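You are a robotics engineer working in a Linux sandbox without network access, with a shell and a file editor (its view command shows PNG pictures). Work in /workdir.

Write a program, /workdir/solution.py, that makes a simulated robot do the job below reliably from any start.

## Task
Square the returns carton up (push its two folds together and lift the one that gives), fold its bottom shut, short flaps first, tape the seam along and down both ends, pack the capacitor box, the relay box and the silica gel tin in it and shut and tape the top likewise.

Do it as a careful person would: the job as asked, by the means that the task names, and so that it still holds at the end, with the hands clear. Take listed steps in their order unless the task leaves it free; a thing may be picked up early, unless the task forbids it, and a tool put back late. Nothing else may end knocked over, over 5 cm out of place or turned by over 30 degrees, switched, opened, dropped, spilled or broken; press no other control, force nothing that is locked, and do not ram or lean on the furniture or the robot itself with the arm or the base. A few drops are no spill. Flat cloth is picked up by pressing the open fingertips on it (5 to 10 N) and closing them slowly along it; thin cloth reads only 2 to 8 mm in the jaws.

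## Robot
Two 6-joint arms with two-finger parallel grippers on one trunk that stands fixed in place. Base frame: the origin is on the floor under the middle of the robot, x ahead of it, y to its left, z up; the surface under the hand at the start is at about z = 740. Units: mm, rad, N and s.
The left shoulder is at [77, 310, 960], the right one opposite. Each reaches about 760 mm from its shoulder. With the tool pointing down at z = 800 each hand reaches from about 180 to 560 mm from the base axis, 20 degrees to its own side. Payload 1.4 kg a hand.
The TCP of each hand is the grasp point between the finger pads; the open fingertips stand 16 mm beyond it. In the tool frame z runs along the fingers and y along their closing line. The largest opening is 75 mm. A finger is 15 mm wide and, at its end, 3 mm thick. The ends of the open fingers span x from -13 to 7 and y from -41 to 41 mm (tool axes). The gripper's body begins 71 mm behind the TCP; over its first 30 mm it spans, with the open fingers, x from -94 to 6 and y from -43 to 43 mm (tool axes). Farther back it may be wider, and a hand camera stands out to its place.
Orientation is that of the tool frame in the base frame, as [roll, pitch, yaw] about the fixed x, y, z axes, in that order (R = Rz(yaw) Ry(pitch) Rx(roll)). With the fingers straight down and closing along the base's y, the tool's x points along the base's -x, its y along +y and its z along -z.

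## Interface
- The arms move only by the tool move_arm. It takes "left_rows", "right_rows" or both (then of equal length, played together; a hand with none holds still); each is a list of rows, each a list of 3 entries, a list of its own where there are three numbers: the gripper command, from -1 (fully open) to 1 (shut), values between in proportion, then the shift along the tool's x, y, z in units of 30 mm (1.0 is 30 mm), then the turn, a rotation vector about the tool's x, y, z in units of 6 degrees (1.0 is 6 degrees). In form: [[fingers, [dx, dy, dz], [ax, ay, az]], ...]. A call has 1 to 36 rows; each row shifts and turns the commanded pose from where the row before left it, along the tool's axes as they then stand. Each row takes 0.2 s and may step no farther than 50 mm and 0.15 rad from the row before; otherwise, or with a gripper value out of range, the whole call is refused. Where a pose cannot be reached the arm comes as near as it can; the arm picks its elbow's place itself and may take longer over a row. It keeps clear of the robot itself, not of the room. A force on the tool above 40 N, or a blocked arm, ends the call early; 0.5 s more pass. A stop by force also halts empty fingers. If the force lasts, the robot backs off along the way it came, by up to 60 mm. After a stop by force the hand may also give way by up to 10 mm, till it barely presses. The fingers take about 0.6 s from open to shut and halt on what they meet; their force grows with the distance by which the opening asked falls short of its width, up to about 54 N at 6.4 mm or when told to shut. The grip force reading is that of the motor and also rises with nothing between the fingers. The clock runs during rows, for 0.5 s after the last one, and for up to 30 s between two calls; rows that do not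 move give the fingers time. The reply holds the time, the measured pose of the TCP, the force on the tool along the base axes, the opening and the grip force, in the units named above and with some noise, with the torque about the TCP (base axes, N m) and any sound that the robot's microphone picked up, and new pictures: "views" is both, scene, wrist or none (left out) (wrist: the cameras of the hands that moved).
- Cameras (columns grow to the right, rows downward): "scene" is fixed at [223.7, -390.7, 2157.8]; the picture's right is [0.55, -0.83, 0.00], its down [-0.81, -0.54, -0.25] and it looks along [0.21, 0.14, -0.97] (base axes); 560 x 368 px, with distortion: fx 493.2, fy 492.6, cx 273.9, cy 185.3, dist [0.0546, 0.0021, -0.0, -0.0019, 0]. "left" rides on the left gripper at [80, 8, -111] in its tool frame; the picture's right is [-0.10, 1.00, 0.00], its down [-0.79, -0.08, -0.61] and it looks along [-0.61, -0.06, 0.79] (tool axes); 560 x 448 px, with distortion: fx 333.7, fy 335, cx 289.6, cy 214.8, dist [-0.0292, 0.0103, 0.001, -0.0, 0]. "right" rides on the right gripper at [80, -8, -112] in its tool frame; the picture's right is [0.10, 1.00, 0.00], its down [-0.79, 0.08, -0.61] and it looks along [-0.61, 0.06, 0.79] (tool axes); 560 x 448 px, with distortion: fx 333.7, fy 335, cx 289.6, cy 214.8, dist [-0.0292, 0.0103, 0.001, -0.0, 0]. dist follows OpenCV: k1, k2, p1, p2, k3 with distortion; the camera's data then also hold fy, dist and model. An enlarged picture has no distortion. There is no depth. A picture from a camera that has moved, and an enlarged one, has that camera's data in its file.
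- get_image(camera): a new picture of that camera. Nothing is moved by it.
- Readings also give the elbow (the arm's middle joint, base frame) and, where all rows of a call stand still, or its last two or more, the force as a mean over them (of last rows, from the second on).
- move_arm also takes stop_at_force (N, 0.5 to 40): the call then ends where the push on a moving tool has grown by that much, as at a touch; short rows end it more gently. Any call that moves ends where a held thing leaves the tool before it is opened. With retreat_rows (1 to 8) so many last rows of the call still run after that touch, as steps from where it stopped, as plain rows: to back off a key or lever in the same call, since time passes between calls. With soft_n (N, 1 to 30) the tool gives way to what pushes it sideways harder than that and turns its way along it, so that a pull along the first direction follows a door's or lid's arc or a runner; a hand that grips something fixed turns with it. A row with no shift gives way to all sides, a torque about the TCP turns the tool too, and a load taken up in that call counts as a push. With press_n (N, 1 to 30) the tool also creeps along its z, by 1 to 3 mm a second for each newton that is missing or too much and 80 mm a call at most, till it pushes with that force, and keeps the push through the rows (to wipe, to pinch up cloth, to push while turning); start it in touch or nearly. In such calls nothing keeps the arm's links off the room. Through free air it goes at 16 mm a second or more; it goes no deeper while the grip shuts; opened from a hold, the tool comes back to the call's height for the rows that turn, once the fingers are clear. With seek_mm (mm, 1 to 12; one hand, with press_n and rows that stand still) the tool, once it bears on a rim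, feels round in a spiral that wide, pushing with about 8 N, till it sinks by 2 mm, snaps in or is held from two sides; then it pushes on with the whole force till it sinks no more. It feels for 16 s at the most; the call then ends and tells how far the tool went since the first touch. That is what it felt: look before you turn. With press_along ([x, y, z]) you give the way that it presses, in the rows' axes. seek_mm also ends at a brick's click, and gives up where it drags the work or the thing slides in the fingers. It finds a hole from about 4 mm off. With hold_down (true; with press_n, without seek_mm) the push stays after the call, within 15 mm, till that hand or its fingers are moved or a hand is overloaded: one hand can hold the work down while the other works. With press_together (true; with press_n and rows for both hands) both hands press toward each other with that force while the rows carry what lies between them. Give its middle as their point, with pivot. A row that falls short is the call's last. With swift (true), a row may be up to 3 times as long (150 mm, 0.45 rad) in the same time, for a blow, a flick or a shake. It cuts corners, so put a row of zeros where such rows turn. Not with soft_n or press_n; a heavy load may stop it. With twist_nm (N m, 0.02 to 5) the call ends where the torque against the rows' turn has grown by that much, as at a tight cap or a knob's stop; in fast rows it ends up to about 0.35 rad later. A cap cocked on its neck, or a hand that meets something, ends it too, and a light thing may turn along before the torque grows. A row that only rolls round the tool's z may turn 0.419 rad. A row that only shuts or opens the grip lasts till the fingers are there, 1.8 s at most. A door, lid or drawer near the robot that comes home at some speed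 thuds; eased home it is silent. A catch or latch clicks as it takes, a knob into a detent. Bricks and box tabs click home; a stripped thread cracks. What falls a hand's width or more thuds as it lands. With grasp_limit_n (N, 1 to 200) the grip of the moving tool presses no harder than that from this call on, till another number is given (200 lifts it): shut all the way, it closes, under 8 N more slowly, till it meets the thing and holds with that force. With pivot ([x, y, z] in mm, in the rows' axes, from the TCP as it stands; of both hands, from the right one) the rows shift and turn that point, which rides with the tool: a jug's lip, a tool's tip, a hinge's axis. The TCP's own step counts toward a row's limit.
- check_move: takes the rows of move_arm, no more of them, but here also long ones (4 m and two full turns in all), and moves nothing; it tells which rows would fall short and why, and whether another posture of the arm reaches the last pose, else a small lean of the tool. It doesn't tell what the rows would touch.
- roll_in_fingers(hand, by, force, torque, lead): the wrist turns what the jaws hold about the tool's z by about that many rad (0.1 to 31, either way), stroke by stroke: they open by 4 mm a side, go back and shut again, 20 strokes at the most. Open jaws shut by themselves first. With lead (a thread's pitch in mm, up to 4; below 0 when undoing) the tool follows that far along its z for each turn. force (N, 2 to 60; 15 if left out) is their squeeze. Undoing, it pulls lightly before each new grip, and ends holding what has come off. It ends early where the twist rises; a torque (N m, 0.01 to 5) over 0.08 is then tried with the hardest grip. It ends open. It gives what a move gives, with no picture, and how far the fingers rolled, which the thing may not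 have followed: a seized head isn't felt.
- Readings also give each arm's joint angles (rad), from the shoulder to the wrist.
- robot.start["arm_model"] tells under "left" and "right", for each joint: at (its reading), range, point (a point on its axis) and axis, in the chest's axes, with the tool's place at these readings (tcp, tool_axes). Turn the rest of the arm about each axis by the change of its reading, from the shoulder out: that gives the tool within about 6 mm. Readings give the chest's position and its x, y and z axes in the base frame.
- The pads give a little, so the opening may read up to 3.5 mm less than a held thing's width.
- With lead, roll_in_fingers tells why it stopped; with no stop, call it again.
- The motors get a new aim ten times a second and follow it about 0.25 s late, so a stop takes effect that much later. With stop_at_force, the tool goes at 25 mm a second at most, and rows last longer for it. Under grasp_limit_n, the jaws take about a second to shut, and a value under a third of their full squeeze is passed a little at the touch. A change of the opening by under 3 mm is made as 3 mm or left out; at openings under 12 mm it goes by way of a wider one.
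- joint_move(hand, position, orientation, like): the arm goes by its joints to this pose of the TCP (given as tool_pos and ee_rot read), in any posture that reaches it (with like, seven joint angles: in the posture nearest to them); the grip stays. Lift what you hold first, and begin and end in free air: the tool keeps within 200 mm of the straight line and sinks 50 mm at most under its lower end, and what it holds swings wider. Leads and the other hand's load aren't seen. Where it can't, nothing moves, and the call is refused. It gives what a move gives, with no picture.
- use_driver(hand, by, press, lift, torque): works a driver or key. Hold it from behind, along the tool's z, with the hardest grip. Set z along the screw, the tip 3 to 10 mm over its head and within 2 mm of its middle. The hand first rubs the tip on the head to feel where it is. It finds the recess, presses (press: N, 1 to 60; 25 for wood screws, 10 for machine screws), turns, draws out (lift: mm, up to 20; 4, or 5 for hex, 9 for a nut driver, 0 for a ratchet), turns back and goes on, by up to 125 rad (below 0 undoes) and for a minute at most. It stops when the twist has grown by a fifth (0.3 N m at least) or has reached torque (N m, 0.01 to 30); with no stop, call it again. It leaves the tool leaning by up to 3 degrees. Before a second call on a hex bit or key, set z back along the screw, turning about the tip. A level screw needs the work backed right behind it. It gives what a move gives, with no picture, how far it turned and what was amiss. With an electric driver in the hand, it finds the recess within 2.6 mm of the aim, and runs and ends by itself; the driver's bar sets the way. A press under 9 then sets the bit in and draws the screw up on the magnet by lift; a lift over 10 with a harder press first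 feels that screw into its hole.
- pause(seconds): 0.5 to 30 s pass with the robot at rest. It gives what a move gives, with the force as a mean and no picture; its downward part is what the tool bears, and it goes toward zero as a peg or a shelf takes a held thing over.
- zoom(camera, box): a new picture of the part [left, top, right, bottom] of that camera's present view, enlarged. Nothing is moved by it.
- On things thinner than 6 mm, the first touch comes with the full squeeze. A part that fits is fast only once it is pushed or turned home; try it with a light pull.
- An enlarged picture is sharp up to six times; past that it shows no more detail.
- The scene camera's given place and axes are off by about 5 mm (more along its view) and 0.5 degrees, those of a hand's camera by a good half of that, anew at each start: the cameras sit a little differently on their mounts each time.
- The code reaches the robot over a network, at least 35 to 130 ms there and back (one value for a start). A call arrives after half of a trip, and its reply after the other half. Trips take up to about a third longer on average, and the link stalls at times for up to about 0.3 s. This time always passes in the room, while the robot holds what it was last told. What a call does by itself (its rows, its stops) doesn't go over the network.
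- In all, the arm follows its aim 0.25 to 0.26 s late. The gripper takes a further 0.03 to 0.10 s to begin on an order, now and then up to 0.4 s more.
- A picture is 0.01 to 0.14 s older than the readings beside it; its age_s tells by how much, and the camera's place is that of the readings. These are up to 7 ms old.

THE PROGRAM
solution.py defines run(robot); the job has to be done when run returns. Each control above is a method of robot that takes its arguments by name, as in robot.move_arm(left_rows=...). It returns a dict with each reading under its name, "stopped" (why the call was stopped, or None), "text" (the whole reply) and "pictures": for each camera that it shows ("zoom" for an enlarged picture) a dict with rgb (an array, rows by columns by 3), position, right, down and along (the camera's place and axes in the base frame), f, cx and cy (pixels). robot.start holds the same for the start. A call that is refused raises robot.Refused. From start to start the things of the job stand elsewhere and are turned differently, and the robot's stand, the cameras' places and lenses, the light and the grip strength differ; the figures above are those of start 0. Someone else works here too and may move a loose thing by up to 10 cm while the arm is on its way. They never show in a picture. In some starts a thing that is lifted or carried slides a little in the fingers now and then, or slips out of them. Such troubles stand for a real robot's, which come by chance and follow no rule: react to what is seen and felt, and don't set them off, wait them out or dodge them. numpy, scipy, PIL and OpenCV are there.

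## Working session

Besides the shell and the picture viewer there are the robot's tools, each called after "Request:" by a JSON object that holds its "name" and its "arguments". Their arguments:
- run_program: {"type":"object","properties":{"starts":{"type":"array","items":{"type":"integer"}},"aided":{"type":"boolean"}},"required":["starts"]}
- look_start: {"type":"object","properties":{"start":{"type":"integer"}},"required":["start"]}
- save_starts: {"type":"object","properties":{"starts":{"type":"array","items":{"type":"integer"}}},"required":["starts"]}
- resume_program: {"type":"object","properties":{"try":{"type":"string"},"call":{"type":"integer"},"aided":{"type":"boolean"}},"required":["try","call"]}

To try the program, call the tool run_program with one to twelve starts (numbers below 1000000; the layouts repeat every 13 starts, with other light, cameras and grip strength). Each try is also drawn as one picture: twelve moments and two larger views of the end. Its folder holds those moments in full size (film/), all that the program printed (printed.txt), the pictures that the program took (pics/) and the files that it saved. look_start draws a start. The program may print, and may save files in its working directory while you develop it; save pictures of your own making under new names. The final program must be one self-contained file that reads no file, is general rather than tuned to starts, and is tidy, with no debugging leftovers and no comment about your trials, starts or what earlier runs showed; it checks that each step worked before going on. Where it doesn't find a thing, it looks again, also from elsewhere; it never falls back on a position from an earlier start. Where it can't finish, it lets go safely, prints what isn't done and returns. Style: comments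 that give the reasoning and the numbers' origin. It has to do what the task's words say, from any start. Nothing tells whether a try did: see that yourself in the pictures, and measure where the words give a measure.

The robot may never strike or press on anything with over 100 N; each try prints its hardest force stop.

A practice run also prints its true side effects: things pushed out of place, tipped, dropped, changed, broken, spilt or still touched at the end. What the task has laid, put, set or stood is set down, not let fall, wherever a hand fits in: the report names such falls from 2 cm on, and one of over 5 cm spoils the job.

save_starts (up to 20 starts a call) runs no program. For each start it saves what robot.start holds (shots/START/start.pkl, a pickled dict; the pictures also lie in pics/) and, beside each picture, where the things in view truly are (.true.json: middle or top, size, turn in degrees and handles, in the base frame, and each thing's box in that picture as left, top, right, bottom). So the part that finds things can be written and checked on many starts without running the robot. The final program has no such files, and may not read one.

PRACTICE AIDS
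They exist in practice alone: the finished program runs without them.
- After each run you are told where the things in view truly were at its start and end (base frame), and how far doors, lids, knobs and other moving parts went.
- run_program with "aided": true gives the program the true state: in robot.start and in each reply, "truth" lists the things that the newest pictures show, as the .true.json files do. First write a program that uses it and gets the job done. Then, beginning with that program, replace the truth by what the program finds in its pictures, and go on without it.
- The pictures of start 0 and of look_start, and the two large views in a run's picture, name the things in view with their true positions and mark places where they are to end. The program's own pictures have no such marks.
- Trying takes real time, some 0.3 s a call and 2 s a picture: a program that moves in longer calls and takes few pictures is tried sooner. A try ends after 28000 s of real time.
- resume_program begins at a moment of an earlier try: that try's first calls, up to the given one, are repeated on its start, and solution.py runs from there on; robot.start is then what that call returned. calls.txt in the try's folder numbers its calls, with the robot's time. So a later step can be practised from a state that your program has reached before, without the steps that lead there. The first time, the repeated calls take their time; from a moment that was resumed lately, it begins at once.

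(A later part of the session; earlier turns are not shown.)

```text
truly, at the start (base frame, mm): returns carton middle [468.0, -130.0, 742.0], turned -85.0 degrees; capacitor box middle [630.0, 83.0, 769.0], turned -83.0 degrees; returns carton inside top [424.0, -133.0, 828.0], turned -85.0 degrees; relay box middle [538.0, 147.0, 766.0], turned -92.0 degrees; silica gel tin middle [425.0, 216.0, 771.0], turned 142.0 degrees; returns carton left bottom flap middle [376.0, -102.0, 749.0], turned to 0.0 degrees (shut 90.0, open 0.0); returns carton front bottom flap middle [375.0, -137.0, 742.0], turned to 0.0 degrees (shut 90.0, open 0.0); returns carton left wall middle [466.0, -95.0, 749.0], turned to 2.0 degrees (shut 90.0, open 0.0); returns carton back bottom flap middle [389.0, -306.0, 752.0], turned to 0.0 degrees (shut 90.0, open 0.0); returns carton back wall middle [482.0, -299.0, 752.0], turned to 178.0 degrees (shut 90.0, open 0.0); returns carton left top flap middle [555.0, -87.0, 749.0], turned to 0.0 degrees (shut 90.0, open 0.0); returns carton front top flap middle [562.0, -122.0, 742.0], turned to 0.0 degrees (shut 90.0, open 0.0); returns carton back top flap middle [576.0, -291.0, 752.0], turned to 0.0 degrees (shut 90.0, open 0.0); returns board middle [536.0, 147.0, 744.0], turned -92.0 degrees
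truly, at the end (base frame, mm): returns carton middle [350.0, -244.0, 876.0], turned -71.0 degrees; capacitor box middle [630.0, 83.0, 769.0], turned -83.0 degrees; returns carton inside top [432.0, -216.0, 921.0], turned -71.0 degrees; relay box middle [538.0, 147.0, 766.0], turned -92.0 degrees; silica gel tin middle [425.0, 216.0, 771.0], turned 142.0 degrees; returns carton right bottom flap middle [474.0, -341.0, 966.0], turned to 1.1 degrees (shut 90.0, open 0.0); returns carton front bottom flap middle [350.0, -244.0, 970.0], turned to 0.0 degrees (shut 90.0, open 0.0); returns carton right wall middle [474.0, -342.0, 876.0], turned to 82.8 degrees (shut 90.0, open 0.0); returns carton back bottom flap middle [517.0, -209.0, 970.0], turned to 3.9 degrees (shut 90.0, open 0.0); returns carton right top flap middle [474.0, -342.0, 787.0], turned to 0.0 degrees (shut 90.0, open 0.0); returns carton back wall middle [520.0, -208.0, 876.0], turned to 97.2 degrees (shut 90.0, open 0.0); returns carton left bottom flap middle [395.0, -109.0, 966.0], turned to -2.2 degrees (shut 90.0, open 0.0); returns carton front top flap middle [350.0, -244.0, 783.0], turned to 0.3 degrees (shut 90.0, open 0.0); returns carton left wall middle [396.0, -111.0, 876.0], turned to 82.8 degrees (shut 90.0, open 0.0); returns board middle [536.0, 147.0, 744.0], turned -92.0 degrees; returns carton back top flap middle [519.0, -209.0, 783.0], turned to 1.3 degrees (shut 90.0, open 0.0)
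truly, parts that move: returns carton left bottom flap turns from 90 (shut) to 0 (open) degrees: 0 at the start, -15.4 to 0 on the way, -2.2 at the end; returns carton front bottom flap turns from 90 (shut) to 0 (open) degrees: 0 at the start, 0 to 0 on the way, 0 at the end; returns carton left wall turns from 90 (shut) to 0 (open) degrees: 2 at the start, 2 to 125.7 on the way, 82.8 at the end; returns carton back bottom flap turns from 90 (shut) to 0 (open) degrees: 0 at the start, -9.9 to 16.6 on the way, 3.9 at the end; returns carton back wall turns from 90 (shut) to 0 (open) degrees: 178 at the start, 54.3 to 178 on the way, 97.2 at the end; returns carton left top flap turns from 90 (shut) to 0 (open) degrees: 0 at the start, 0 to 0 on the way, -0 at the end; returns carton front top flap turns from 90 (shut) to 0 (open) degrees: 0 at the start, 0 to 7.7 on the way, 0.3 at the end; returns carton back top flap turns from 90 (shut) to 0 (open) degrees: 0 at the start, 0 to 3.8 on the way, 1.3 at the end

start 84: the program ran to its end; ended at 409 s after 199 calls; force stops 0; side effects: none; picture: runs/082_start84/film.png
truly, at the start (base frame, mm): returns carton middle [491.0, -7.0, 742.0], turned -85.0 degrees; capacitor box middle [599.0, 328.0, 769.0], turned -21.0 degrees; returns carton inside top [446.0, -10.0, 828.0], turned -85.0 degrees; relay box middle [494.0, 263.0, 766.0], turned -79.0 degrees; silica gel tin middle [611.0, 191.0, 769.0], turned -178.0 degrees; returns carton front bottom flap middle [397.0, -15.0, 742.0], turned to 0.0 degrees (shut 90.0, open 0.0); returns carton left bottom flap middle [398.0, 21.0, 749.0], turned to 0.0 degrees (shut 90.0, open 0.0); returns carton back bottom flap middle [412.0, -184.0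, 752.0], turned to 0.0 degrees (shut 90.0, open 0.0); returns carton left wall middle [488.0, 28.0, 749.0], turned to 2.0 degrees (shut 90.0, open 0.0); returns carton back wall middle [505.0, -176.0, 752.0], turned to 178.0 degrees (shut 90.0, open 0.0); returns carton left top flap middle [578.0, 36.0, 749.0], turned to 0.0 degrees (shut 90.0, open 0.0); returns carton front top flap middle [584.0, 1.0, 742.0], turned to 0.0 degrees (shut 90.0, open 0.0); returns carton back top flap middle [599.0, -168.0, 752.0], turned to 0.0 degrees (shut 90.0, open 0.0)
truly, at the end (base frame, mm): returns carton middle [368.0, -255.0, 876.0], turned -80.0 degrees; capacitor box middle [599.0, 328.0, 769.0], turned -21.0 degrees; returns carton inside top [454.0, -240.0, 921.0], turned -80.0 degrees; relay box middle [494.0, 263.0, 766.0], turned -79.0 degrees; silica gel tin middle [611.0, 191.0, 769.0], turned -178.0 degrees; returns carton right bottom flap middle [474.0, -359.0, 966.0], turned to 0.7 degrees (shut 90.0, open 0.0); returns carton front bottom flap middle [369.0, -255.0, 970.0], turned to 0.3 degrees (shut 90.0, open 0.0); returns carton back bottom flap middle [539.0, -224.0, 970.0], turned to 0.4 degrees (shut 90.0, open 0.0); returns carton right wall middle [475.0, -360.0, 876.0], turned to 90.5 degrees (shut 90.0, open 0.0); returns carton left bottom flap middle [433.0, -116.0, 966.0], turned to -5.4 degrees (shut 90.0, open 0.0); returns carton back wall middle [539.0, -224.0, 876.0], turned to 89.5 degrees (shut 90.0, open 0.0); returns carton left wall middle [433.0, -120.0, 876.0], turned to 90.5 degrees (shut 90.0, open 0.0); returns carton right top flap middle [474.0, -360.0, 787.0], turned to 0.0 degrees (shut 90.0, open 0.0); returns carton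 front top flap middle [369.0, -255.0, 783.0], turned to 0.3 degrees (shut 90.0, open 0.0); returns carton back top flap middle [538.0, -224.0, 783.0], turned to 1.4 degrees (shut 90.0, open 0.0); returns carton left top flap middle [433.0, -120.0, 787.0], turned to -0.1 degrees (shut 90.0, open 0.0)
truly, parts that move: returns carton front bottom flap turns from 90 (shut) to 0 (open) degrees: 0 at the start, 0 to 0.3 on the way, 0.3 at the end; returns carton left bottom flap turns from 90 (shut) to 0 (open) degrees: 0 at the start, -20.1 to 0 on the way, -5.4 at the end; returns carton back bottom flap turns from 90 (shut) to 0 (open) degrees: 0 at the start, -11.8 to 11 on the way, 0.4 at the end; returns carton left wall turns from 90 (shut) to 0 (open) degrees: 2 at the start, 2 to 128.7 on the way, 90.5 at the end; returns carton back wall turns from 90 (shut) to 0 (open) degrees: 178 at the start, 51.3 to 178 on the way, 89.5 at the end; returns carton left top flap turns from 90 (shut) to 0 (open) degrees: 0 at the start, -0.1 to 0 on the way, -0.1 at the end; returns carton front top flap turns from 90 (shut) to 0 (open) degrees: 0 at the start, 0 to 6.2 on the way, 0.3 at the end; returns carton back top flap turns from 90 (shut) to 0 (open) degrees: 0 at the start, 0 to 3.9 on the way, 1.4 at the end

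start 85: the program ran to its end; ended at 429 s after 224 calls; force stops 0; side effects: none; picture: runs/082_start85/film.png
truly, at the start (base frame, mm): returns carton middle [315.0, -110.0, 742.0], turned -92.0 degrees; capacitor box middle [507.0, 168.0, 769.0], turned -67.0 degrees; returns carton inside top [271.0, -108.0, 828.0], turned -92.0 degrees; relay box middle [387.0, 141.0, 766.0], turned -81.0 degrees; silica gel tin middle [274.0, 119.0, 771.0], turned 143.0 degrees; returns carton left wall middle [317.0, -74.0, 749.0], turned to 2.0 degrees (shut 90.0, open 0.0); returns carton front bottom flap middle [222.0, -106.0, 742.0], turned to 0.0 degrees (shut 90.0, open 0.0); returns carton left bottom flap middle [227.0, -71.0, 749.0], turned to 0.0 degrees (shut 90.0, open 0.0); returns carton left top flap middle [406.0, -78.0, 749.0], turned to 0.0 degrees (shut 90.0, open 0.0); returns carton front top flap middle [409.0, -113.0, 742.0], turned to 0.0 degrees (shut 90.0, open 0.0); returns carton back wall middle [309.0, -279.0, 752.0], turned to 178.0 degrees (shut 90.0, open 0.0); returns board middle [385.0, 141.0, 744.0], turned -81.0 degrees; returns carton back bottom flap middle [215.0, -276.0, 752.0], turned to 0.0 degrees (shut 90.0, open 0.0); returns carton back top flap middle [403.0, -283.0, 752.0], turned to 0.0 degrees (shut 90.0, open 0.0)
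truly, at the end (base frame, mm): returns carton middle [348.0, -238.0, 876.0], turned -71.0 degrees; capacitor box middle [507.0, 168.0, 769.0], turned -67.0 degrees; returns carton inside top [430.0, -209.0, 921.0], turned -71.0 degrees; relay box middle [387.0, 141.0, 766.0], turned -81.0 degrees; silica gel tin middle [274.0, 119.0, 771.0], turned 143.0 degrees; returns carton right bottom flap middle [473.0, -332.0, 966.0], turned to 1.1 degrees (shut 90.0, open 0.0); returns carton front bottom flap middle [348.0, -238.0, 970.0], turned to 0.1 degrees (shut 90.0, open 0.0); returns carton right wall middle [473.0, -333.0, 876.0], turned to 84.0 degrees (shut 90.0, open 0.0); returns carton back bottom flap middle [516.0, -198.0, 970.0], turned to 1.4 degrees (shut 90.0, open 0.0); returns carton right top flap middle [473.0, -333.0, 787.0], turned to 0.0 degrees (shut 90.0, open 0.0); returns board middle [385.0, 141.0, 744.0], turned -81.0 degrees; returns carton back wall middle [517.0, -197.0, 876.0], turned to 96.0 degrees (shut 90.0, open 0.0); returns carton front top flap middle [348.0, -238.0, 783.0], turned to -0.7 degrees (shut 90.0, open 0.0); returns carton left bottom flap middle [392.0, -98.0, 966.0], turned to -6.0 degrees (shut 90.0, open 0.0); red tape gun middle [361.0, -605.0, 769.0], turned -8.0 degrees; returns carton left wall middle [393.0, -103.0, 876.0], turned to 84.0 degrees (shut 90.0, open 0.0)
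truly, parts that move: returns carton left wall turns from 90 (shut) to 0 (open) degrees: 2 at the start, 2 to 125.7 on the way, 84 at the end; returns carton front bottom flap turns from 90 (shut) to 0 (open) degrees: 0 at the start, 0 to 0.1 on the way, 0.1 at the end; returns carton left bottom flap turns from 90 (shut) to 0 (open) degrees: 0 at the start, -19.4 to 0 on the way, -6 at the end; returns carton left top flap turns from 90 (shut) to 0 (open) degrees: 0 at the start, 0 to 2.8 on the way, 0.5 at the end; returns carton front top flap turns from 90 (shut) to 0 (open) degrees: 0 at the start, -1.6 to 6 on the way, -0.7 at the end; returns carton back wall turns from 90 (shut) to 0 (open) degrees: 178 at the start, 54.3 to 178 on the way, 96 at the end; returns carton back bottom flap turns from 90 (shut) to 0 (open) degrees: 0 at the start, -10 to 16.2 on the way, 1.4 at the end; returns carton back top flap turns from 90 (shut) to 0 (open) degrees: 0 at the start, 0 to 3.8 on the way, 1.2 at the end

start 86: the program ran to its end; ended at 428 s after 224 calls; force stops 0; side effects: none; picture: runs/082_start86/film.png
truly, at the start (base frame, mm): returns carton middle [435.0, -225.0, 742.0], turned -92.0 degrees; capacitor box middle [573.0, 7.0, 769.0], turned 3.0 degrees; returns carton inside top [390.0, -223.0, 828.0], turned -92.0 degrees; relay box middle [480.0, 104.0, 766.0], turned -108.0 degrees; silica gel tin middle [401.0, 76.0, 771.0], turned 65.0 degrees; returns carton left bottom flap middle [346.0, -186.0, 749.0], turned to 0.0 degrees (shut 90.0, open 0.0); returns carton front bottom flap middle [341.0, -221.0, 742.0], turned to 0.0 degrees (shut 90.0, open 0.0); returns carton left wall middle [436.0, -189.0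, 749.0], turned to 2.0 degrees (shut 90.0, open 0.0); returns carton back bottom flap middle [335.0, -391.0, 752.0], turned to 0.0 degrees (shut 90.0, open 0.0); returns carton back wall middle [428.0, -394.0, 752.0], turned to 178.0 degrees (shut 90.0, open 0.0); returns carton left top flap middle [526.0, -193.0, 749.0], turned to 0.0 degrees (shut 90.0, open 0.0); returns carton front top flap middle [528.0, -228.0, 742.0], turned to 0.0 degrees (shut 90.0, open 0.0); returns carton back top flap middle [522.0, -398.0, 752.0], turned to 0.0 degrees (shut 90.0, open 0.0); returns board middle [478.0, 105.0, 744.0], turned -108.0 degrees
truly, at the end (base frame, mm): returns carton middle [376.0, -239.0, 876.0], turned -79.0 degrees; capacitor box middle [573.0, 7.0, 769.0], turned 3.0 degrees; returns carton inside top [462.0, -223.0, 921.0], turned -79.0 degrees; relay box middle [480.0, 104.0, 766.0], turned -108.0 degrees; silica gel tin middle [401.0, 76.0, 771.0], turned 65.0 degrees; returns carton right bottom flap middle [485.0, -348.0, 966.0], turned to 0.4 degrees (shut 90.0, open 0.0); returns carton front bottom flap middle [377.0, -239.0, 970.0], turned to 0.1 degrees (shut 90.0, open 0.0); returns carton back bottom flap middle [546.0, -219.0, 970.0], turned to 3.9 degrees (shut 90.0, open 0.0); returns carton right wall middle [485.0, -348.0, 876.0], turned to 86.2 degrees (shut 90.0, open 0.0); returns carton left bottom flap middle [440.0, -107.0, 966.0], turned to -2.5 degrees (shut 90.0, open 0.0); returns carton back wall middle [549.0, -218.0, 876.0], turned to 93.8 degrees (shut 90.0, open 0.0); returns carton left wall middle [441.0, -109.0, 876.0], turned to 86.2 degrees (shut 90.0, open 0.0); returns carton right top flap middle [485.0,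 -348.0, 787.0], turned to 0.0 degrees (shut 90.0, open 0.0); returns carton front top flap middle [376.0, -239.0, 783.0], turned to -0.7 degrees (shut 90.0, open 0.0); returns carton back top flap middle [548.0, -218.0, 783.0], turned to 1.5 degrees (shut 90.0, open 0.0); returns carton left top flap middle [441.0, -109.0, 787.0], turned to -0.1 degrees (shut 90.0, open 0.0)
truly, parts that move: returns carton left bottom flap turns from 90 (shut) to 0 (open) degrees: 0 at the start, -18.5 to 1.6 on the way, -2.5 at the end; returns carton front bottom flap turns from 90 (shut) to 0 (open) degrees: 0 at the start, 0 to 0.1 on the way, 0.1 at the end; returns carton left wall turns from 90 (shut) to 0 (open) degrees: 2 at the start, 2 to 128.3 on the way, 86.2 at the end; returns carton back bottom flap turns from 90 (shut) to 0 (open) degrees: 0 at the start, -9.7 to 17.5 on the way, 3.9 at the end; returns carton back wall turns from 90 (shut) to 0 (open) degrees: 178 at the start, 51.7 to 178 on the way, 93.8 at the end; returns carton left top flap turns from 90 (shut) to 0 (open) degrees: 0 at the start, -0.1 to 0 on the way, -0.1 at the end; returns carton front top flap turns from 90 (shut) to 0 (open) degrees: 0 at the start, -1.8 to 5.9 on the way, -0.7 at the end; returns carton back top flap turns from 90 (shut) to 0 (open) degrees: 0 at the start, -0.4 to 2.2 on the way, 1.5 at the end

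start 87: the program ran to its end; ended at 290 s after 153 calls; force stops 0; side effects: none; picture: runs/082_start87/film.png
truly, at the start (base frame, mm): returns carton middle [453.0, -290.0, 742.0], turned -6.0 degrees; capacitor box middle [602.0, 11.0, 768.0], turned -33.0 degrees; returns carton inside top [448.0, -335.0, 828.0], turned -6.0 degrees; relay box middle [466.0, 74.0, 766.0], turned -95.0 degrees; silica gel tin middle [348.0, 63.0, 771.0], turned 110.0 degrees; returns carton left wall middle [418.0, -287.0, 749.0], turned to 2.0 degrees (shut 90.0, open 0.0); returns carton left bottom flap middle [409.0, -376.0, 749.0], turned to 0.0 degrees (shut 90.0, open 0.0); returns carton left top flap middle [427.0, -197.0, 749.0], turned to 0.0 degrees (shut 90.0, open 0.0); returns carton front bottom flap middle [444.0, -384.0, 742.0], turned to 0.0 degrees (shut 90.0, open 0.0); returns carton front top flap middle [462.0, -197.0, 742.0], turned to 0.0 degrees (shut 90.0, open 0.0); returns board middle [464.0, 74.0, 744.0], turned -95.0 degrees; returns carton back wall middle [622.0, -307.0, 752.0], turned to 178.0 degrees (shut 90.0, open 0.0); returns carton back bottom flap middle [613.0, -400.0, 752.0], turned to 0.0 degrees (shut 90.0, open 0.0); returns carton back top flap middle [631.0, -214.0, 752.0], turned to 0.0 degrees (shut 90.0, open 0.0)
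truly, at the end (base frame, mm): returns carton middle [373.0, -242.0, 742.0], turned -94.0 degrees; capacitor box middle [602.0, 11.0, 768.0], turned -33.0 degrees; returns carton inside top [329.0, -239.0, 828.0], turned -94.0 degrees; relay box middle [466.0, 74.0, 766.0], turned -95.0 degrees; silica gel tin middle [348.0, 63.0, 771.0], turned 110.0 degrees; returns carton back wall middle [364.0, -360.0, 868.0], turned to 133.9 degrees (shut 90.0, open 0.0); returns carton back bottom flap middle [271.0, -353.0, 867.0], turned to 1.6 degrees (shut 90.0, open 0.0); returns carton right wall middle [360.0, -422.0, 804.0], turned to 46.1 degrees (shut 90.0, open 0.0); returns carton back top flap middle [458.0, -367.0, 868.0], turned to -0.3 degrees (shut 90.0, open 0.0); returns carton right top flap middle [450.0, -429.0, 804.0], turned to -0.0 degrees (shut 90.0, open 0.0); returns board middle [464.0, 74.0, 744.0], turned -95.0 degrees; red tape gun middle [504.0, -667.0, 769.0], turned 16.0 degrees; returns carton front bottom flap middle [280.0, -235.0, 743.0], turned to 1.3 degrees (shut 90.0, open 0.0); returns carton left bottom flap middle [288.0, -173.0, 806.0], turned to -0.1 degrees (shut 90.0, open 0.0); returns carton left wall middle [378.0, -180.0, 806.0], turned to 46.1 degrees (shut 90.0, open 0.0); returns carton front top flap middle [467.0, -249.0, 742.0], turned to 0.3 degrees (shut 90.0, open 0.0)
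truly, parts that move: returns carton left wall turns from 90 (shut) to 0 (open) degrees: 2 at the start, 2 to 115.9 on the way, 46.1 at the end; returns carton left bottom flap turns from 90 (shut) to 0 (open) degrees: 0 at the start, -0.1 to 0 on the way, -0.1 at the end; returns carton left top flap turns from 90 (shut) to 0 (open) degrees: 0 at the start, 0 to 1.4 on the way, 1.4 at the end; returns carton front bottom flap turns from 90 (shut) to 0 (open) degrees: 0 at the start, 0 to 1.3 on the way, 1.3 at the end; returns carton front top flap turns from 90 (shut) to 0 (open) degrees: 0 at the start, 0 to 0.3 on the way, 0.3 at the end; returns carton back wall turns from 90 (shut) to 0 (open) degrees: 178 at the start, 64.1 to 178 on the way, 133.9 at the end; returns carton back bottom flap turns from 90 (shut) to 0 (open) degrees: 0 at the start, 0 to 2.8 on the way, 1.6 at the end; returns carton back top flap turns from 90 (shut) to 0 (open) degrees: 0 at the start, -0.3 to 0 on the way, -0.3 at the end

start 90: the program ran to its end; ended at 388 s after 201 calls; force stops 0; side effects: none; picture: runs/082_start90/film.png
truly, at the start (base frame, mm): returns carton middle [480.0, -142.0, 742.0], turned -91.0 degrees; capacitor box middle [714.0, 235.0, 765.0], turned -141.0 degrees; returns carton inside top [435.0, -142.0, 828.0], turned -91.0 degrees; relay box middle [562.0, 145.0, 766.0], turned -66.0 degrees; silica gel tin middle [528.0, 26.0, 768.0], turned 131.0 degrees; returns carton front bottom flap middle [386.0, -141.0, 742.0], turned to 0.0 degrees (shut 90.0, open 0.0); returns carton back bottom flap middle [384.0, -311.0, 752.0], turned to 0.0 degrees (shut 90.0, open 0.0); returns carton left bottom flap middle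 [390.0, -106.0, 749.0], turned to 0.0 degrees (shut 90.0, open 0.0); returns carton back wall middle [478.0, -312.0, 752.0], turned to 178.0 degrees (shut 90.0, open 0.0); returns carton left wall middle [480.0, -107.0, 749.0], turned to 2.0 degrees (shut 90.0, open 0.0); returns carton front top flap middle [573.0, -143.0, 742.0], turned to 0.0 degrees (shut 90.0, open 0.0); returns carton left top flap middle [570.0, -108.0, 749.0], turned to 0.0 degrees (shut 90.0, open 0.0); returns carton back top flap middle [571.0, -313.0, 752.0], turned to 0.0 degrees (shut 90.0, open 0.0)
truly, at the end (base frame, mm): returns carton middle [372.0, -248.0, 876.0], turned -81.0 degrees; capacitor box middle [714.0, 235.0, 765.0], turned -141.0 degrees; returns carton inside top [457.0, -235.0, 921.0], turned -81.0 degrees; relay box middle [562.0, 145.0, 766.0], turned -66.0 degrees; silica gel tin middle [530.0, 34.0, 770.0], turned 136.0 degrees; returns carton right bottom flap middle [476.0, -352.0, 966.0], turned to 1.4 degrees (shut 90.0, open 0.0); returns carton front bottom flap middle [372.0, -248.0, 970.0], turned to 0.2 degrees (shut 90.0, open 0.0); returns carton right wall middle [476.0, -353.0, 876.0], turned to 91.2 degrees (shut 90.0, open 0.0); returns carton back bottom flap middle [543.0, -218.0, 970.0], turned to 0.1 degrees (shut 90.0, open 0.0); returns carton right top flap middle [476.0, -353.0, 787.0], turned to 0.0 degrees (shut 90.0, open 0.0); returns carton front top flap middle [372.0, -248.0, 783.0], turned to 0.3 degrees (shut 90.0, open 0.0); returns carton back wall middle [543.0, -218.0, 876.0], turned to 88.8 degrees (shut 90.0, open 0.0); returns carton left bottom flap middle [438.0, -109.0, 966.0], turned to -5.4 degrees (shut 90.0,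 open 0.0); returns carton left wall middle [438.0, -113.0, 876.0], turned to 91.2 degrees (shut 90.0, open 0.0); returns carton back top flap middle [542.0, -218.0, 783.0], turned to 1.6 degrees (shut 90.0, open 0.0); returns board middle [560.0, 144.0, 744.0], turned -66.0 degrees
truly, parts that move: returns carton front bottom flap turns from 90 (shut) to 0 (open) degrees: 0 at the start, 0 to 0.2 on the way, 0.2 at the end; returns carton back bottom flap turns from 90 (shut) to 0 (open) degrees: 0 at the start, -11.8 to 12 on the way, 0.1 at the end; returns carton left bottom flap turns from 90 (shut) to 0 (open) degrees: 0 at the start, -20.3 to 0 on the way, -5.4 at the end; returns carton back wall turns from 90 (shut) to 0 (open) degrees: 178 at the start, 52.7 to 178 on the way, 88.8 at the end; returns carton left wall turns from 90 (shut) to 0 (open) degrees: 2 at the start, 2 to 127.3 on the way, 91.2 at the end; returns carton front top flap turns from 90 (shut) to 0 (open) degrees: 0 at the start, -0.2 to 5.9 on the way, 0.3 at the end; returns carton left top flap turns from 90 (shut) to 0 (open) degrees: 0 at the start, 0 to 0 on the way, -0 at the end; returns carton back top flap turns from 90 (shut) to 0 (open) degrees: 0 at the start, -0.1 to 3.7 on the way, 1.6 at the end
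```

```bash
cd /workdir; for s in 76 78 79 80 81 82 83 84 85 86 87 90; do echo "--- $s"; grep -E '^==|Trying|FAILED|GAVE' runs/082_start$s/out.txt | cut -c1-110 | sed 's/call=.* t=/t=/;s/real.*//' | tail -n +2 | uniq -c | tr '\n' '|' | sed 's/  */ /g;s/Trying to [^:]*://g'; echo; done; sed -n '/^== 3 /,$p' runs/082_start84/out.txt | cut -c1-170 | head -48
```

```text
--- 76
 1 == 1 open the carton t=26 | 1 == 2 stand it up t=108 | 5  a pose is out of the right arm's reach.| 1 GAVE UP stand it up|
--- 78
 1 == 1 open the carton t=29 | 1 == 2 stand it up t=129 | 5  an arm was stopped on its way.| 1 GAVE UP stand it up|
--- 79
 1 == 1 open the carton t=29 | 1 == 2 stand it up t=120 | 1 == 3 square it up t=147 | 1  the carton does not stay square.| 1 == 4 fold the bottom's short flaps t=199 | 5  the carton is not in the shape that it should have.| 1 GAVE UP fold the bottom's short flaps|
--- 80
 1 == 1 open the carton t=31 | 1 == 2 stand it up t=128 | 1 == 3 square it up t=157 | 1 == 4 fold the bottom's short flaps t=196 | 5  a flap is not in the jaws.| 1 GAVE UP fold the bottom's short flaps|
--- 81
 1 == 1 open the carton t=32 | 1 == 2 stand it up t=136 | 1 == 3 square it up t=165 | 1 == 4 fold the bottom's short flaps t=205 | 5  a flap is not in the jaws.| 1 GAVE UP fold the bottom's short flaps|
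--- 82
 1 == 1 open the carton t=32 | 1 == 2 stand it up t=126 | 5  an arm was stopped on its way.| 1 GAVE UP stand it up|
--- 83
 1 == 1 open the carton t=30 | 1 == 2 stand it up t=89 | 1 == 3 square it up t=117 | 1 == 4 fold the bottom's short flaps t=158 | 5  a flap is not in the jaws.| 1 GAVE UP fold the bottom's short flaps|
--- 84
 1 == 1 open the carton t=34 | 1 == 2 stand it up t=93 | 1 == 3 square it up t=124 | 1 == 4 fold the bottom's short flaps t=165 | 5  a flap is not in the jaws.| 1 GAVE UP fold the bottom's short flaps|
--- 85
 1 == 1 open the carton t=30 | 1 == 2 stand it up t=121 | 1 == 3 square it up t=154 | 1 == 4 fold the bottom's short flaps t=193 | 5  a flap is not in the jaws.| 1 GAVE UP fold the bottom's short flaps|
--- 86
 1 == 1 open the carton t=26 | 1 == 2 stand it up t=87 | 1 == 3 square it up t=115 | 1  the carton does not stay square.| 1 == 4 fold the bottom's short flaps t=190 | 5  a flap is not in the jaws.| 1 GAVE UP fold the bottom's short flaps|
--- 87
 1 == 1 open the carton t=28 | 1 == 2 stand it up t=170 | 5  an arm was stopped on its way.| 1 GAVE UP stand it up|
--- 90
 1 == 1 open the carton t=31 | 1 == 2 stand it up t=87 | 1 == 3 square it up t=114 | 1 == 4 fold the bottom's short flaps t=154 | 5  a flap is not in the jaws.| 1 GAVE UP fold the bottom's short flaps|
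== 3 square it up call=61 t=124 real=206 cpu=14
   grip (3, 0, -45, -1, -24) 16.392701280950632
   grip (1, 0, 30, 1, 0) 27.628275137126877
   fit v012_fit C(503,-184,y6,p90,s70) 0.042
  take_flaps:117 t=132 | l [502 -70 979] e=[-1  0  0] F=[-1  0  2] w=56.2 | r [ 524 -308  975] e=[-1  0  0] F=[-1  0 -1] w=56.6
  take_flaps:118 t=136 | l [503 -62 974] e=[-1  8 -5] F=[0 1 0] w=2.7 | r [ 526 -315  975] e=[ 0 -6  0] F=[-4 -3 -1] w=2.7
  twist:158 t=140 | l [469 -54 975] e=[-8 11 -8] F=[ 2 -2  0] w=2.7 | r [ 452 -313  981] e=[ 7 -8  2] F=[ 2 -2  0] w=2.7
   T  [ 383 -246  880] y-6 t87 mid=[ 456. -200.] LBF=-16 LW=129
  twist:160 t=158 | l [452 -62 973] e=[-1  9 -5] F=[ 2 -1  4] w=2.7 | r [ 473 -319  978] e=[ 2 -8  3] F=[ 0 -3  2] w=2.7
   T  [ 363 -213  879] y6 t90 mid=[ 449. -203.] LBF=-20 LW=91
  leave_flaps:126 t=160 | l [453 -69 977] e=[ 0  2 -2] F=[ 0 -1  0] w=29.6 | r [ 472 -311  976] e=[1 0 1] F=[1 0 0] w=29.6
  leave_flaps:127 t=161 | l [ 425  -74 1040] e=[-1  0 -3] F=[ 0 -1  0] w=29.6 | r [ 453 -312 1039] e=[ 1  0 -1] F=[ 0  0 -1] w=29.6
   fit v013_fit C(452,-197,y7,p90,s89) 0.056
  look t=165 C(452,-197,y7,p90,s89)
   T  [ 362 -204  876] y6 t90 mid=[ 449. -196.] LBF=-6 LW=90
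== 4 fold the bottom's short flaps call=75 t=165 real=291 cpu=17
   fit v014_fit C(452,-197,y7,p90,s89) 0.059
  take_flaps:117 t=173 | l [ 353 -118  989] e=[-1  1  0] F=[-1  2  0] w=56.6
  take_flaps:118 t=176 | l [ 354 -119  989] e=[-1  0  0] F=[ 1  0 -1]
Trying to fold the bottom's short flaps: a flap is not in the jaws.
  back_off:28 t=177 | l [ 354 -119  989] e=[0 0 0] F=[0 1 0]
  back_off:29 t=182 | l [ 353 -119 1108] e=[-1  0 -1] F=[0 0 0]
  let_go:40 t=184 | r [ 452 -312 1039] e=[0 1 0] F=[ 1 -1  1] w=44.5
  back_off:28 t=184 | r [ 452 -311 1039] e=[0 0 0] F=[-1  0 -1] w=44.5
  back_off:29 t=186 | r [ 453 -311 1039] e=[0 0 0] F=[0 0 0] w=44.5
   fit v015_fit C(461,-237,y12,p90,s89) 0.045
  look t=189 C(461,-237,y12,p90,s89)
   T  [ 371 -250  876] y11 t90 mid=[ 457. -235.] LBF=-5 LW=89
   fit v016_fit G(496,-488,y-13) 0.078
   grip (3, 0, -45, -1, -24) 17.850069478842244
   grip (1, 0, 30, 1, 0) 31.545218691139727
   fit v017_fit C(461,-237,y12,p90,s89) 0.030
  take_flaps:117 t=204 | l [ 450 -119  979] e=[0 0 1] F=[0 0 1] w=56.6 | r [ 495 -353  974] e=[-1  1  0] F=[0 0 0] w=56.6
  take_flaps:118 t=207 | l [ 447 -107  972] e=[-3 11 -7] F=[-1  1  2] w=2.7 | r [ 500 -362  974] e=[ 4 -7  0] F=[ 3 -1  1] w=2.7
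  twist:158 t=209 | l [449 -58 973] e=[ -4  12 -10] F=[ 2 -3  0] w=2.7 | r [ 473 -316  978] e=[ 2 -5 -1] F=[ 3 -1  1] w=2.7
   T  [ 360 -207  881] y5 t91 mid=[ 447. -198.] LBF=-19 LW=91
  twist:160 t=213 | l [450 -59 972] e=[-3 12 -7] F=[0 0 1] w=2.7 | r [ 474 -316  975] e=[ 3 -5  0] F=[ 1 -2  0] w=2.7
   T  [ 361 -207  878] y5 t91 mid=[ 448. -198.] LBF=-20 LW=91
  leave_flaps:126 t=214 | l [453 -68 977] e=[ 0  3 -2] F=[ 0 -1  0] w=29.6 | r [ 473 -313  974] e=[ 2 -2 -1] F=[1 0 0] w=29.6
  leave_flaps:127 t=216 | l [ 426  -72 1043] e=[0 1 0] F=[ 1  0 -1] w=29.6 | r [ 454 -312 1038] e=[ 2  0 -1] F=[0 0 0] w=29.6
   fit v018_fit C(451,-196,y9,p90,s85) 0.056
  look t=219 C(451,-196,y9,p90,s85)
   T  [ 361 -199  876] y8 t90 mid=[ 448. -194.] LBF=-6 LW=85
   fit v019_fit C(451,-196,y9,p90,s85) 0.060
  take_flaps:117 t=227 | l [ 349 -114  989] e=[-2  1  0] F=[-1  1  0] w=56.6
  take_flaps:118 t=230 | l [ 350 -114  989] e=[-1  1 -1] F=[0 0 0]
Trying to fold the bottom's short flaps: a flap is not in the jaws.
  back_off:28 t=232 | l [ 349 -113  988] e=[-1  1 -1] F=[ 1 -1  0]
```

```bash
cd /workdir; wc -l src/*.py; cat src/a_geometry.py
```

```text
   180 src/a_geometry.py
   221 src/b_motion.py
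   182 src/c_things.py
   335 src/d_pictures.py
   167 src/e_eyes.py
   223 src/f_job.py
   411 src/g_folding.py
   169 src/h_taping.py
   133 src/i_packing.py
    83 src/j_job.py
  2104 total
import contextlib
import functools
import itertools
import re

import cv2
import numpy as np
from scipy.optimize import least_squares, minimize
from scipy.spatial.transform import Rotation

# ----------------------------------------------------------------------------- geometry
# Lengths are in mm, forces in N. Joint angles are in rad, all other angles in degrees.
X, Y, Z = np.eye(3)
DEG = np.pi / 180
HANDS = ("left", "right")
SIDE = {"left": 1, "right": -1}
OTHER = {"left": "right", "right": "left"}
TABLE_Z = 740.0


def vec(*a):
    return np.array(a, float)


def unit(v):
    return v / np.linalg.norm(v)


def turn(axis, rad):
    """Rotation matrices about a unit axis, for one angle or an array of them."""
    k = np.array([[0, -axis[2], axis[1]], [axis[2], 0, -axis[0]], [-axis[1], axis[0], 0]])
    a = np.asarray(rad, float)[..., None, None]
    return np.eye(3) + np.sin(a) * k + (1 - np.cos(a)) * (k @ k)


def rotvec(R):
    return Rotation.from_matrix(R).as_rotvec()


def wrap(degrees, period=360):
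    return (degrees + period / 2) % period - period / 2


def stack(poses):
    """Poses (position, orientation) as one array of positions and one of orientations."""
    return [np.array(part) for part in zip(*poses)]


def down(heading=0.0, lean=0.0, side=0.0, roll=0.0):
    """Tool orientation. From straight down, the fingertips lean ahead along the heading and
    then to its left (side); roll turns the hand about its fingers."""
    straight = np.diag([-1.0, 1.0, -1.0])
    return turn(Z, heading * DEG) @ turn(X, side * DEG) @ turn(Y, -lean * DEG) @ straight @ turn(Z, roll * DEG)


# ----------------------------------------------------------------------------- the arms
# Link lengths and joint ranges are those of robot.start["arm_model"], written as a base
# yaw, three pitch joints, a wrist yaw and a wrist roll.
UPPER, FORE, WRIST = 264.0, vec(245, 0, 60), 74.0
FLANGE_TO_TCP = vec(44, 0, 166.3)
TOOL_AHEAD = np.array([[0, 0, 1], [0, 1, 0], [-1, 0, 0]], float)
LOW = vec(-2.58, -1.536, 0.035, -1.536, -1.536, -2.059)
HIGH = vec(2.58, 2.059, 3.054, 1.536, 1.536, 2.059)
# Joint stiffness in N m/rad, from the lag of the tool behind its command under known pushes.
STIFFNESS = vec(280, 350, 350, 30, 11.5, 9)
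FINGERTIP, CAMERA = vec(-3, 0, 16), vec(84, 0, -117)


def shoulder(hand):
    return vec(60, 300 * SIDE[hand], 960)


def forward(hand, q):
    """Joint angles (..., 6) -> TCP, tool axes, a point on each joint's axis, those axes."""
    R1 = turn(Z, q[..., 0])
    p2 = shoulder(hand) + R1 @ vec(20, 0, 0)
    R2 = R1 @ turn(Y, q[..., 1])
    p3 = p2 + R2 @ (UPPER * Z)
    R3 = R2 @ turn(Y, q[..., 2] - np.pi / 2)
    p4 = p3 + R3 @ FORE
    R4 = R3 @ turn(Y, q[..., 3])
    p5 = p4 + R4 @ (WRIST * X)
    R5 = R4 @ turn(Z, q[..., 4])
    R = R5 @ turn(X, q[..., 5]) @ TOOL_AHEAD
    points = [shoulder(hand), p2, p3, p4, p5, p5]
    return p5 + R @ FLANGE_TO_TCP, R, points, [Z, R1 @ Y, R1 @ Y, R1 @ Y, R4 @ Z, R5 @ X]


def inverse(hand, p, R):
    """Poses -> joint angles (elbow up) and the margin: rad left to the nearest joint stop,
    or, in units of 200 mm, the spare reach or the wrist's distance from the arm's own base.
    Below 0 the pose is out of reach. The robot also keeps the hand's camera 70 mm off the upper arm."""
    w = p - R @ FLANGE_TO_TCP - shoulder(hand)
    base = np.arctan2(w[..., 1], w[..., 0])
    M = turn(Z, -base) @ R @ TOOL_AHEAD.T
    pitch = np.arctan2(-M[..., 2, 0], M[..., 0, 0])
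    yaw = np.arcsin(np.clip(M[..., 1, 0], -1, 1))
    roll = np.arctan2(-M[..., 1, 2], M[..., 1, 1])
    x = np.hypot(w[..., 0], w[..., 1]) - WRIST * np.cos(pitch) - 20
    z = w[..., 2] + WRIST * np.sin(pitch)
    reach, fore = np.hypot(x, z), np.linalg.norm(FORE)
    bend = np.arccos(np.clip((reach ** 2 - UPPER ** 2 - fore ** 2) / (2 * UPPER * fore), -1, 1))
    lift = np.arctan2(x, z) - np.arctan2(fore * np.sin(bend), UPPER + fore * np.cos(bend))
    elbow = bend + np.arctan2(FORE[2], FORE[0])
    q = np.stack([base, lift, elbow, wrap(pitch - lift - elbow + np.pi / 2, 2 * np.pi), yaw, roll], -1)
    camera = (turn(Z, -base) @ (p + R @ CAMERA - shoulder(hand))[..., None])[..., 0] - 20 * X
    upper = turn(Y, lift) @ Z
    gap = np.linalg.norm(camera - upper * np.maximum((camera * upper).sum(-1, keepdims=True), 0), axis=-1)
    return q, np.min([np.minimum(q - LOW, HIGH - q).min(-1), (UPPER + fore - 8 - reach) / 200, (x - 60) / 200, (gap - 72) / 100], 0)


def place(hand, R, point, where, force=None, weights=()):
    """The command that brings a point of the tool to a place. It lies so far beyond that the
    soft joints push with `force` there and bear the weights ((tool point, N), ...)."""
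    p = where - R @ point
    loads = [(p + R @ at, newtons * Z) for at, newtons in weights] + ([] if force is None else [(where, force)])
    if not loads:
        return p, R
    q = inverse(hand, p, R)[0]
    points, axes = forward(hand, q)[2:]
    torque = sum((np.cross(axes, (at - np.array(points)) / 1000) @ f for at, f in loads))
    return forward(hand, q + torque / STIFFNESS)[:2]


def tip(hand, R, where, force=None):
    return place(hand, R, FINGERTIP, where, force)


# ----------------------------------------------------------------------------- clearances
# The hand as balls (x, y, z, radius in the tool frame), from its given spans and from how
# its fingers and camera look in the pictures. The first four of a finger are its tip.
FINGER_BALLS = vec([-7, 1.5, 12, 4], [2, 1.5, 12, 4], [-14, 3, -6, 6], [0, 3, -6, 6], [-26, 5, -28, 8],
                   [-3, 7, -28, 9], [-50, 9, -50, 10], [-25, 10, -52, 13], [-5, 11, -52, 13], [-80, 10, -62, 12])
BODY_BALLS = vec(*[[x, y, -78, 14] for x in (-80, -44, -8) for y in (-32, 0, 32)],
                 *[[-44, 0, z, 31] for z in (-105, -135, -165)],
                 [-80, 0, -100, 18], [15, 0, -120, 9], [45, 0, -120, 9])
FINGERTIP_BALLS = [0, 1, 2, 3, 10, 11, 12, 13]
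# (from joint, to joint, share of the way, radius) along wrist, forearm and upper arm
LINK_BALLS = ([(4, 3, t, 37) for t in (0.5, 1)] + [(3, 2, t, 38) for t in (0.2, 0.4, 0.6, 0.8)]
              + [(3, 2, 1, 48)] + [(2, 1, t, 44) for t in (0.3, 0.6, 0.9)])


def hand_balls(hand, grip):
    finger = FINGER_BALLS + vec(0, 18.75 * (1 - grip), 0, 0)
    return np.vstack([finger, finger * vec(1, -1, 1, 1), BODY_BALLS, [*CAMERA + 8 * SIDE[hand] * Y, 22]])


def arm_balls(hand, q, tool_balls):
    """Centres (..., n, 3) and radii of the balls that stand for an arm with its hand."""
    p, R, joints, axes = forward(hand, q)
    tool = p[..., None, :] + tool_balls[:, :3] @ np.swapaxes(R, -1, -2)
    links = [joints[a] + (joints[b] - joints[a]) * t for a, b, t, _ in LINK_BALLS]
    motor = [joints[4] + axes[4] * out for out in (35, 62)]  # the wrist's yaw motor stands out by 90 mm
    radii = np.r_[tool_balls[:, 3], [r for *_, r in LINK_BALLS], 33, 33]
    return np.concatenate([tool, np.stack(links + motor, -2)], -2), radii


def box(centre, size, R=np.eye(3)):
    return np.array(centre, float), np.array(size, float) / 2, R


def box_gaps(balls, boxes):
    """For each ball, its distance from the nearest box (below 0: how deep it is inside)."""
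    centres, radii = balls
    gaps = np.full(centres.shape[:-1], 1e3)
    for centre, half, R in boxes:
        d = np.abs((centres - centre) @ R) - half
        gaps = np.minimum(gaps, np.linalg.norm(np.maximum(d, 0), axis=-1) + np.minimum(d.max(-1), 0))
    return gaps - radii


def ball_gap(a, b):
    d = np.linalg.norm(a[0][..., :, None, :] - b[0][..., None, :, :], axis=-1)
    return (d - a[1][:, None] - b[1]).min((-1, -2))


# The table; the robot's crossbar, as far out as check_move refuses the hand's camera; its mast;
# and the next table to the left, on which a heat sealer stands with its arm raised.
FIXED = [box((500, 0, TABLE_Z - 100), (3000, 3000, 200)), box((48, 0, 755), (236, 860, 210)),
         box((-35, 0, 1300), (70, 70, 900)), box((720, 990, TABLE_Z), (1000, 1000, 500))]
```

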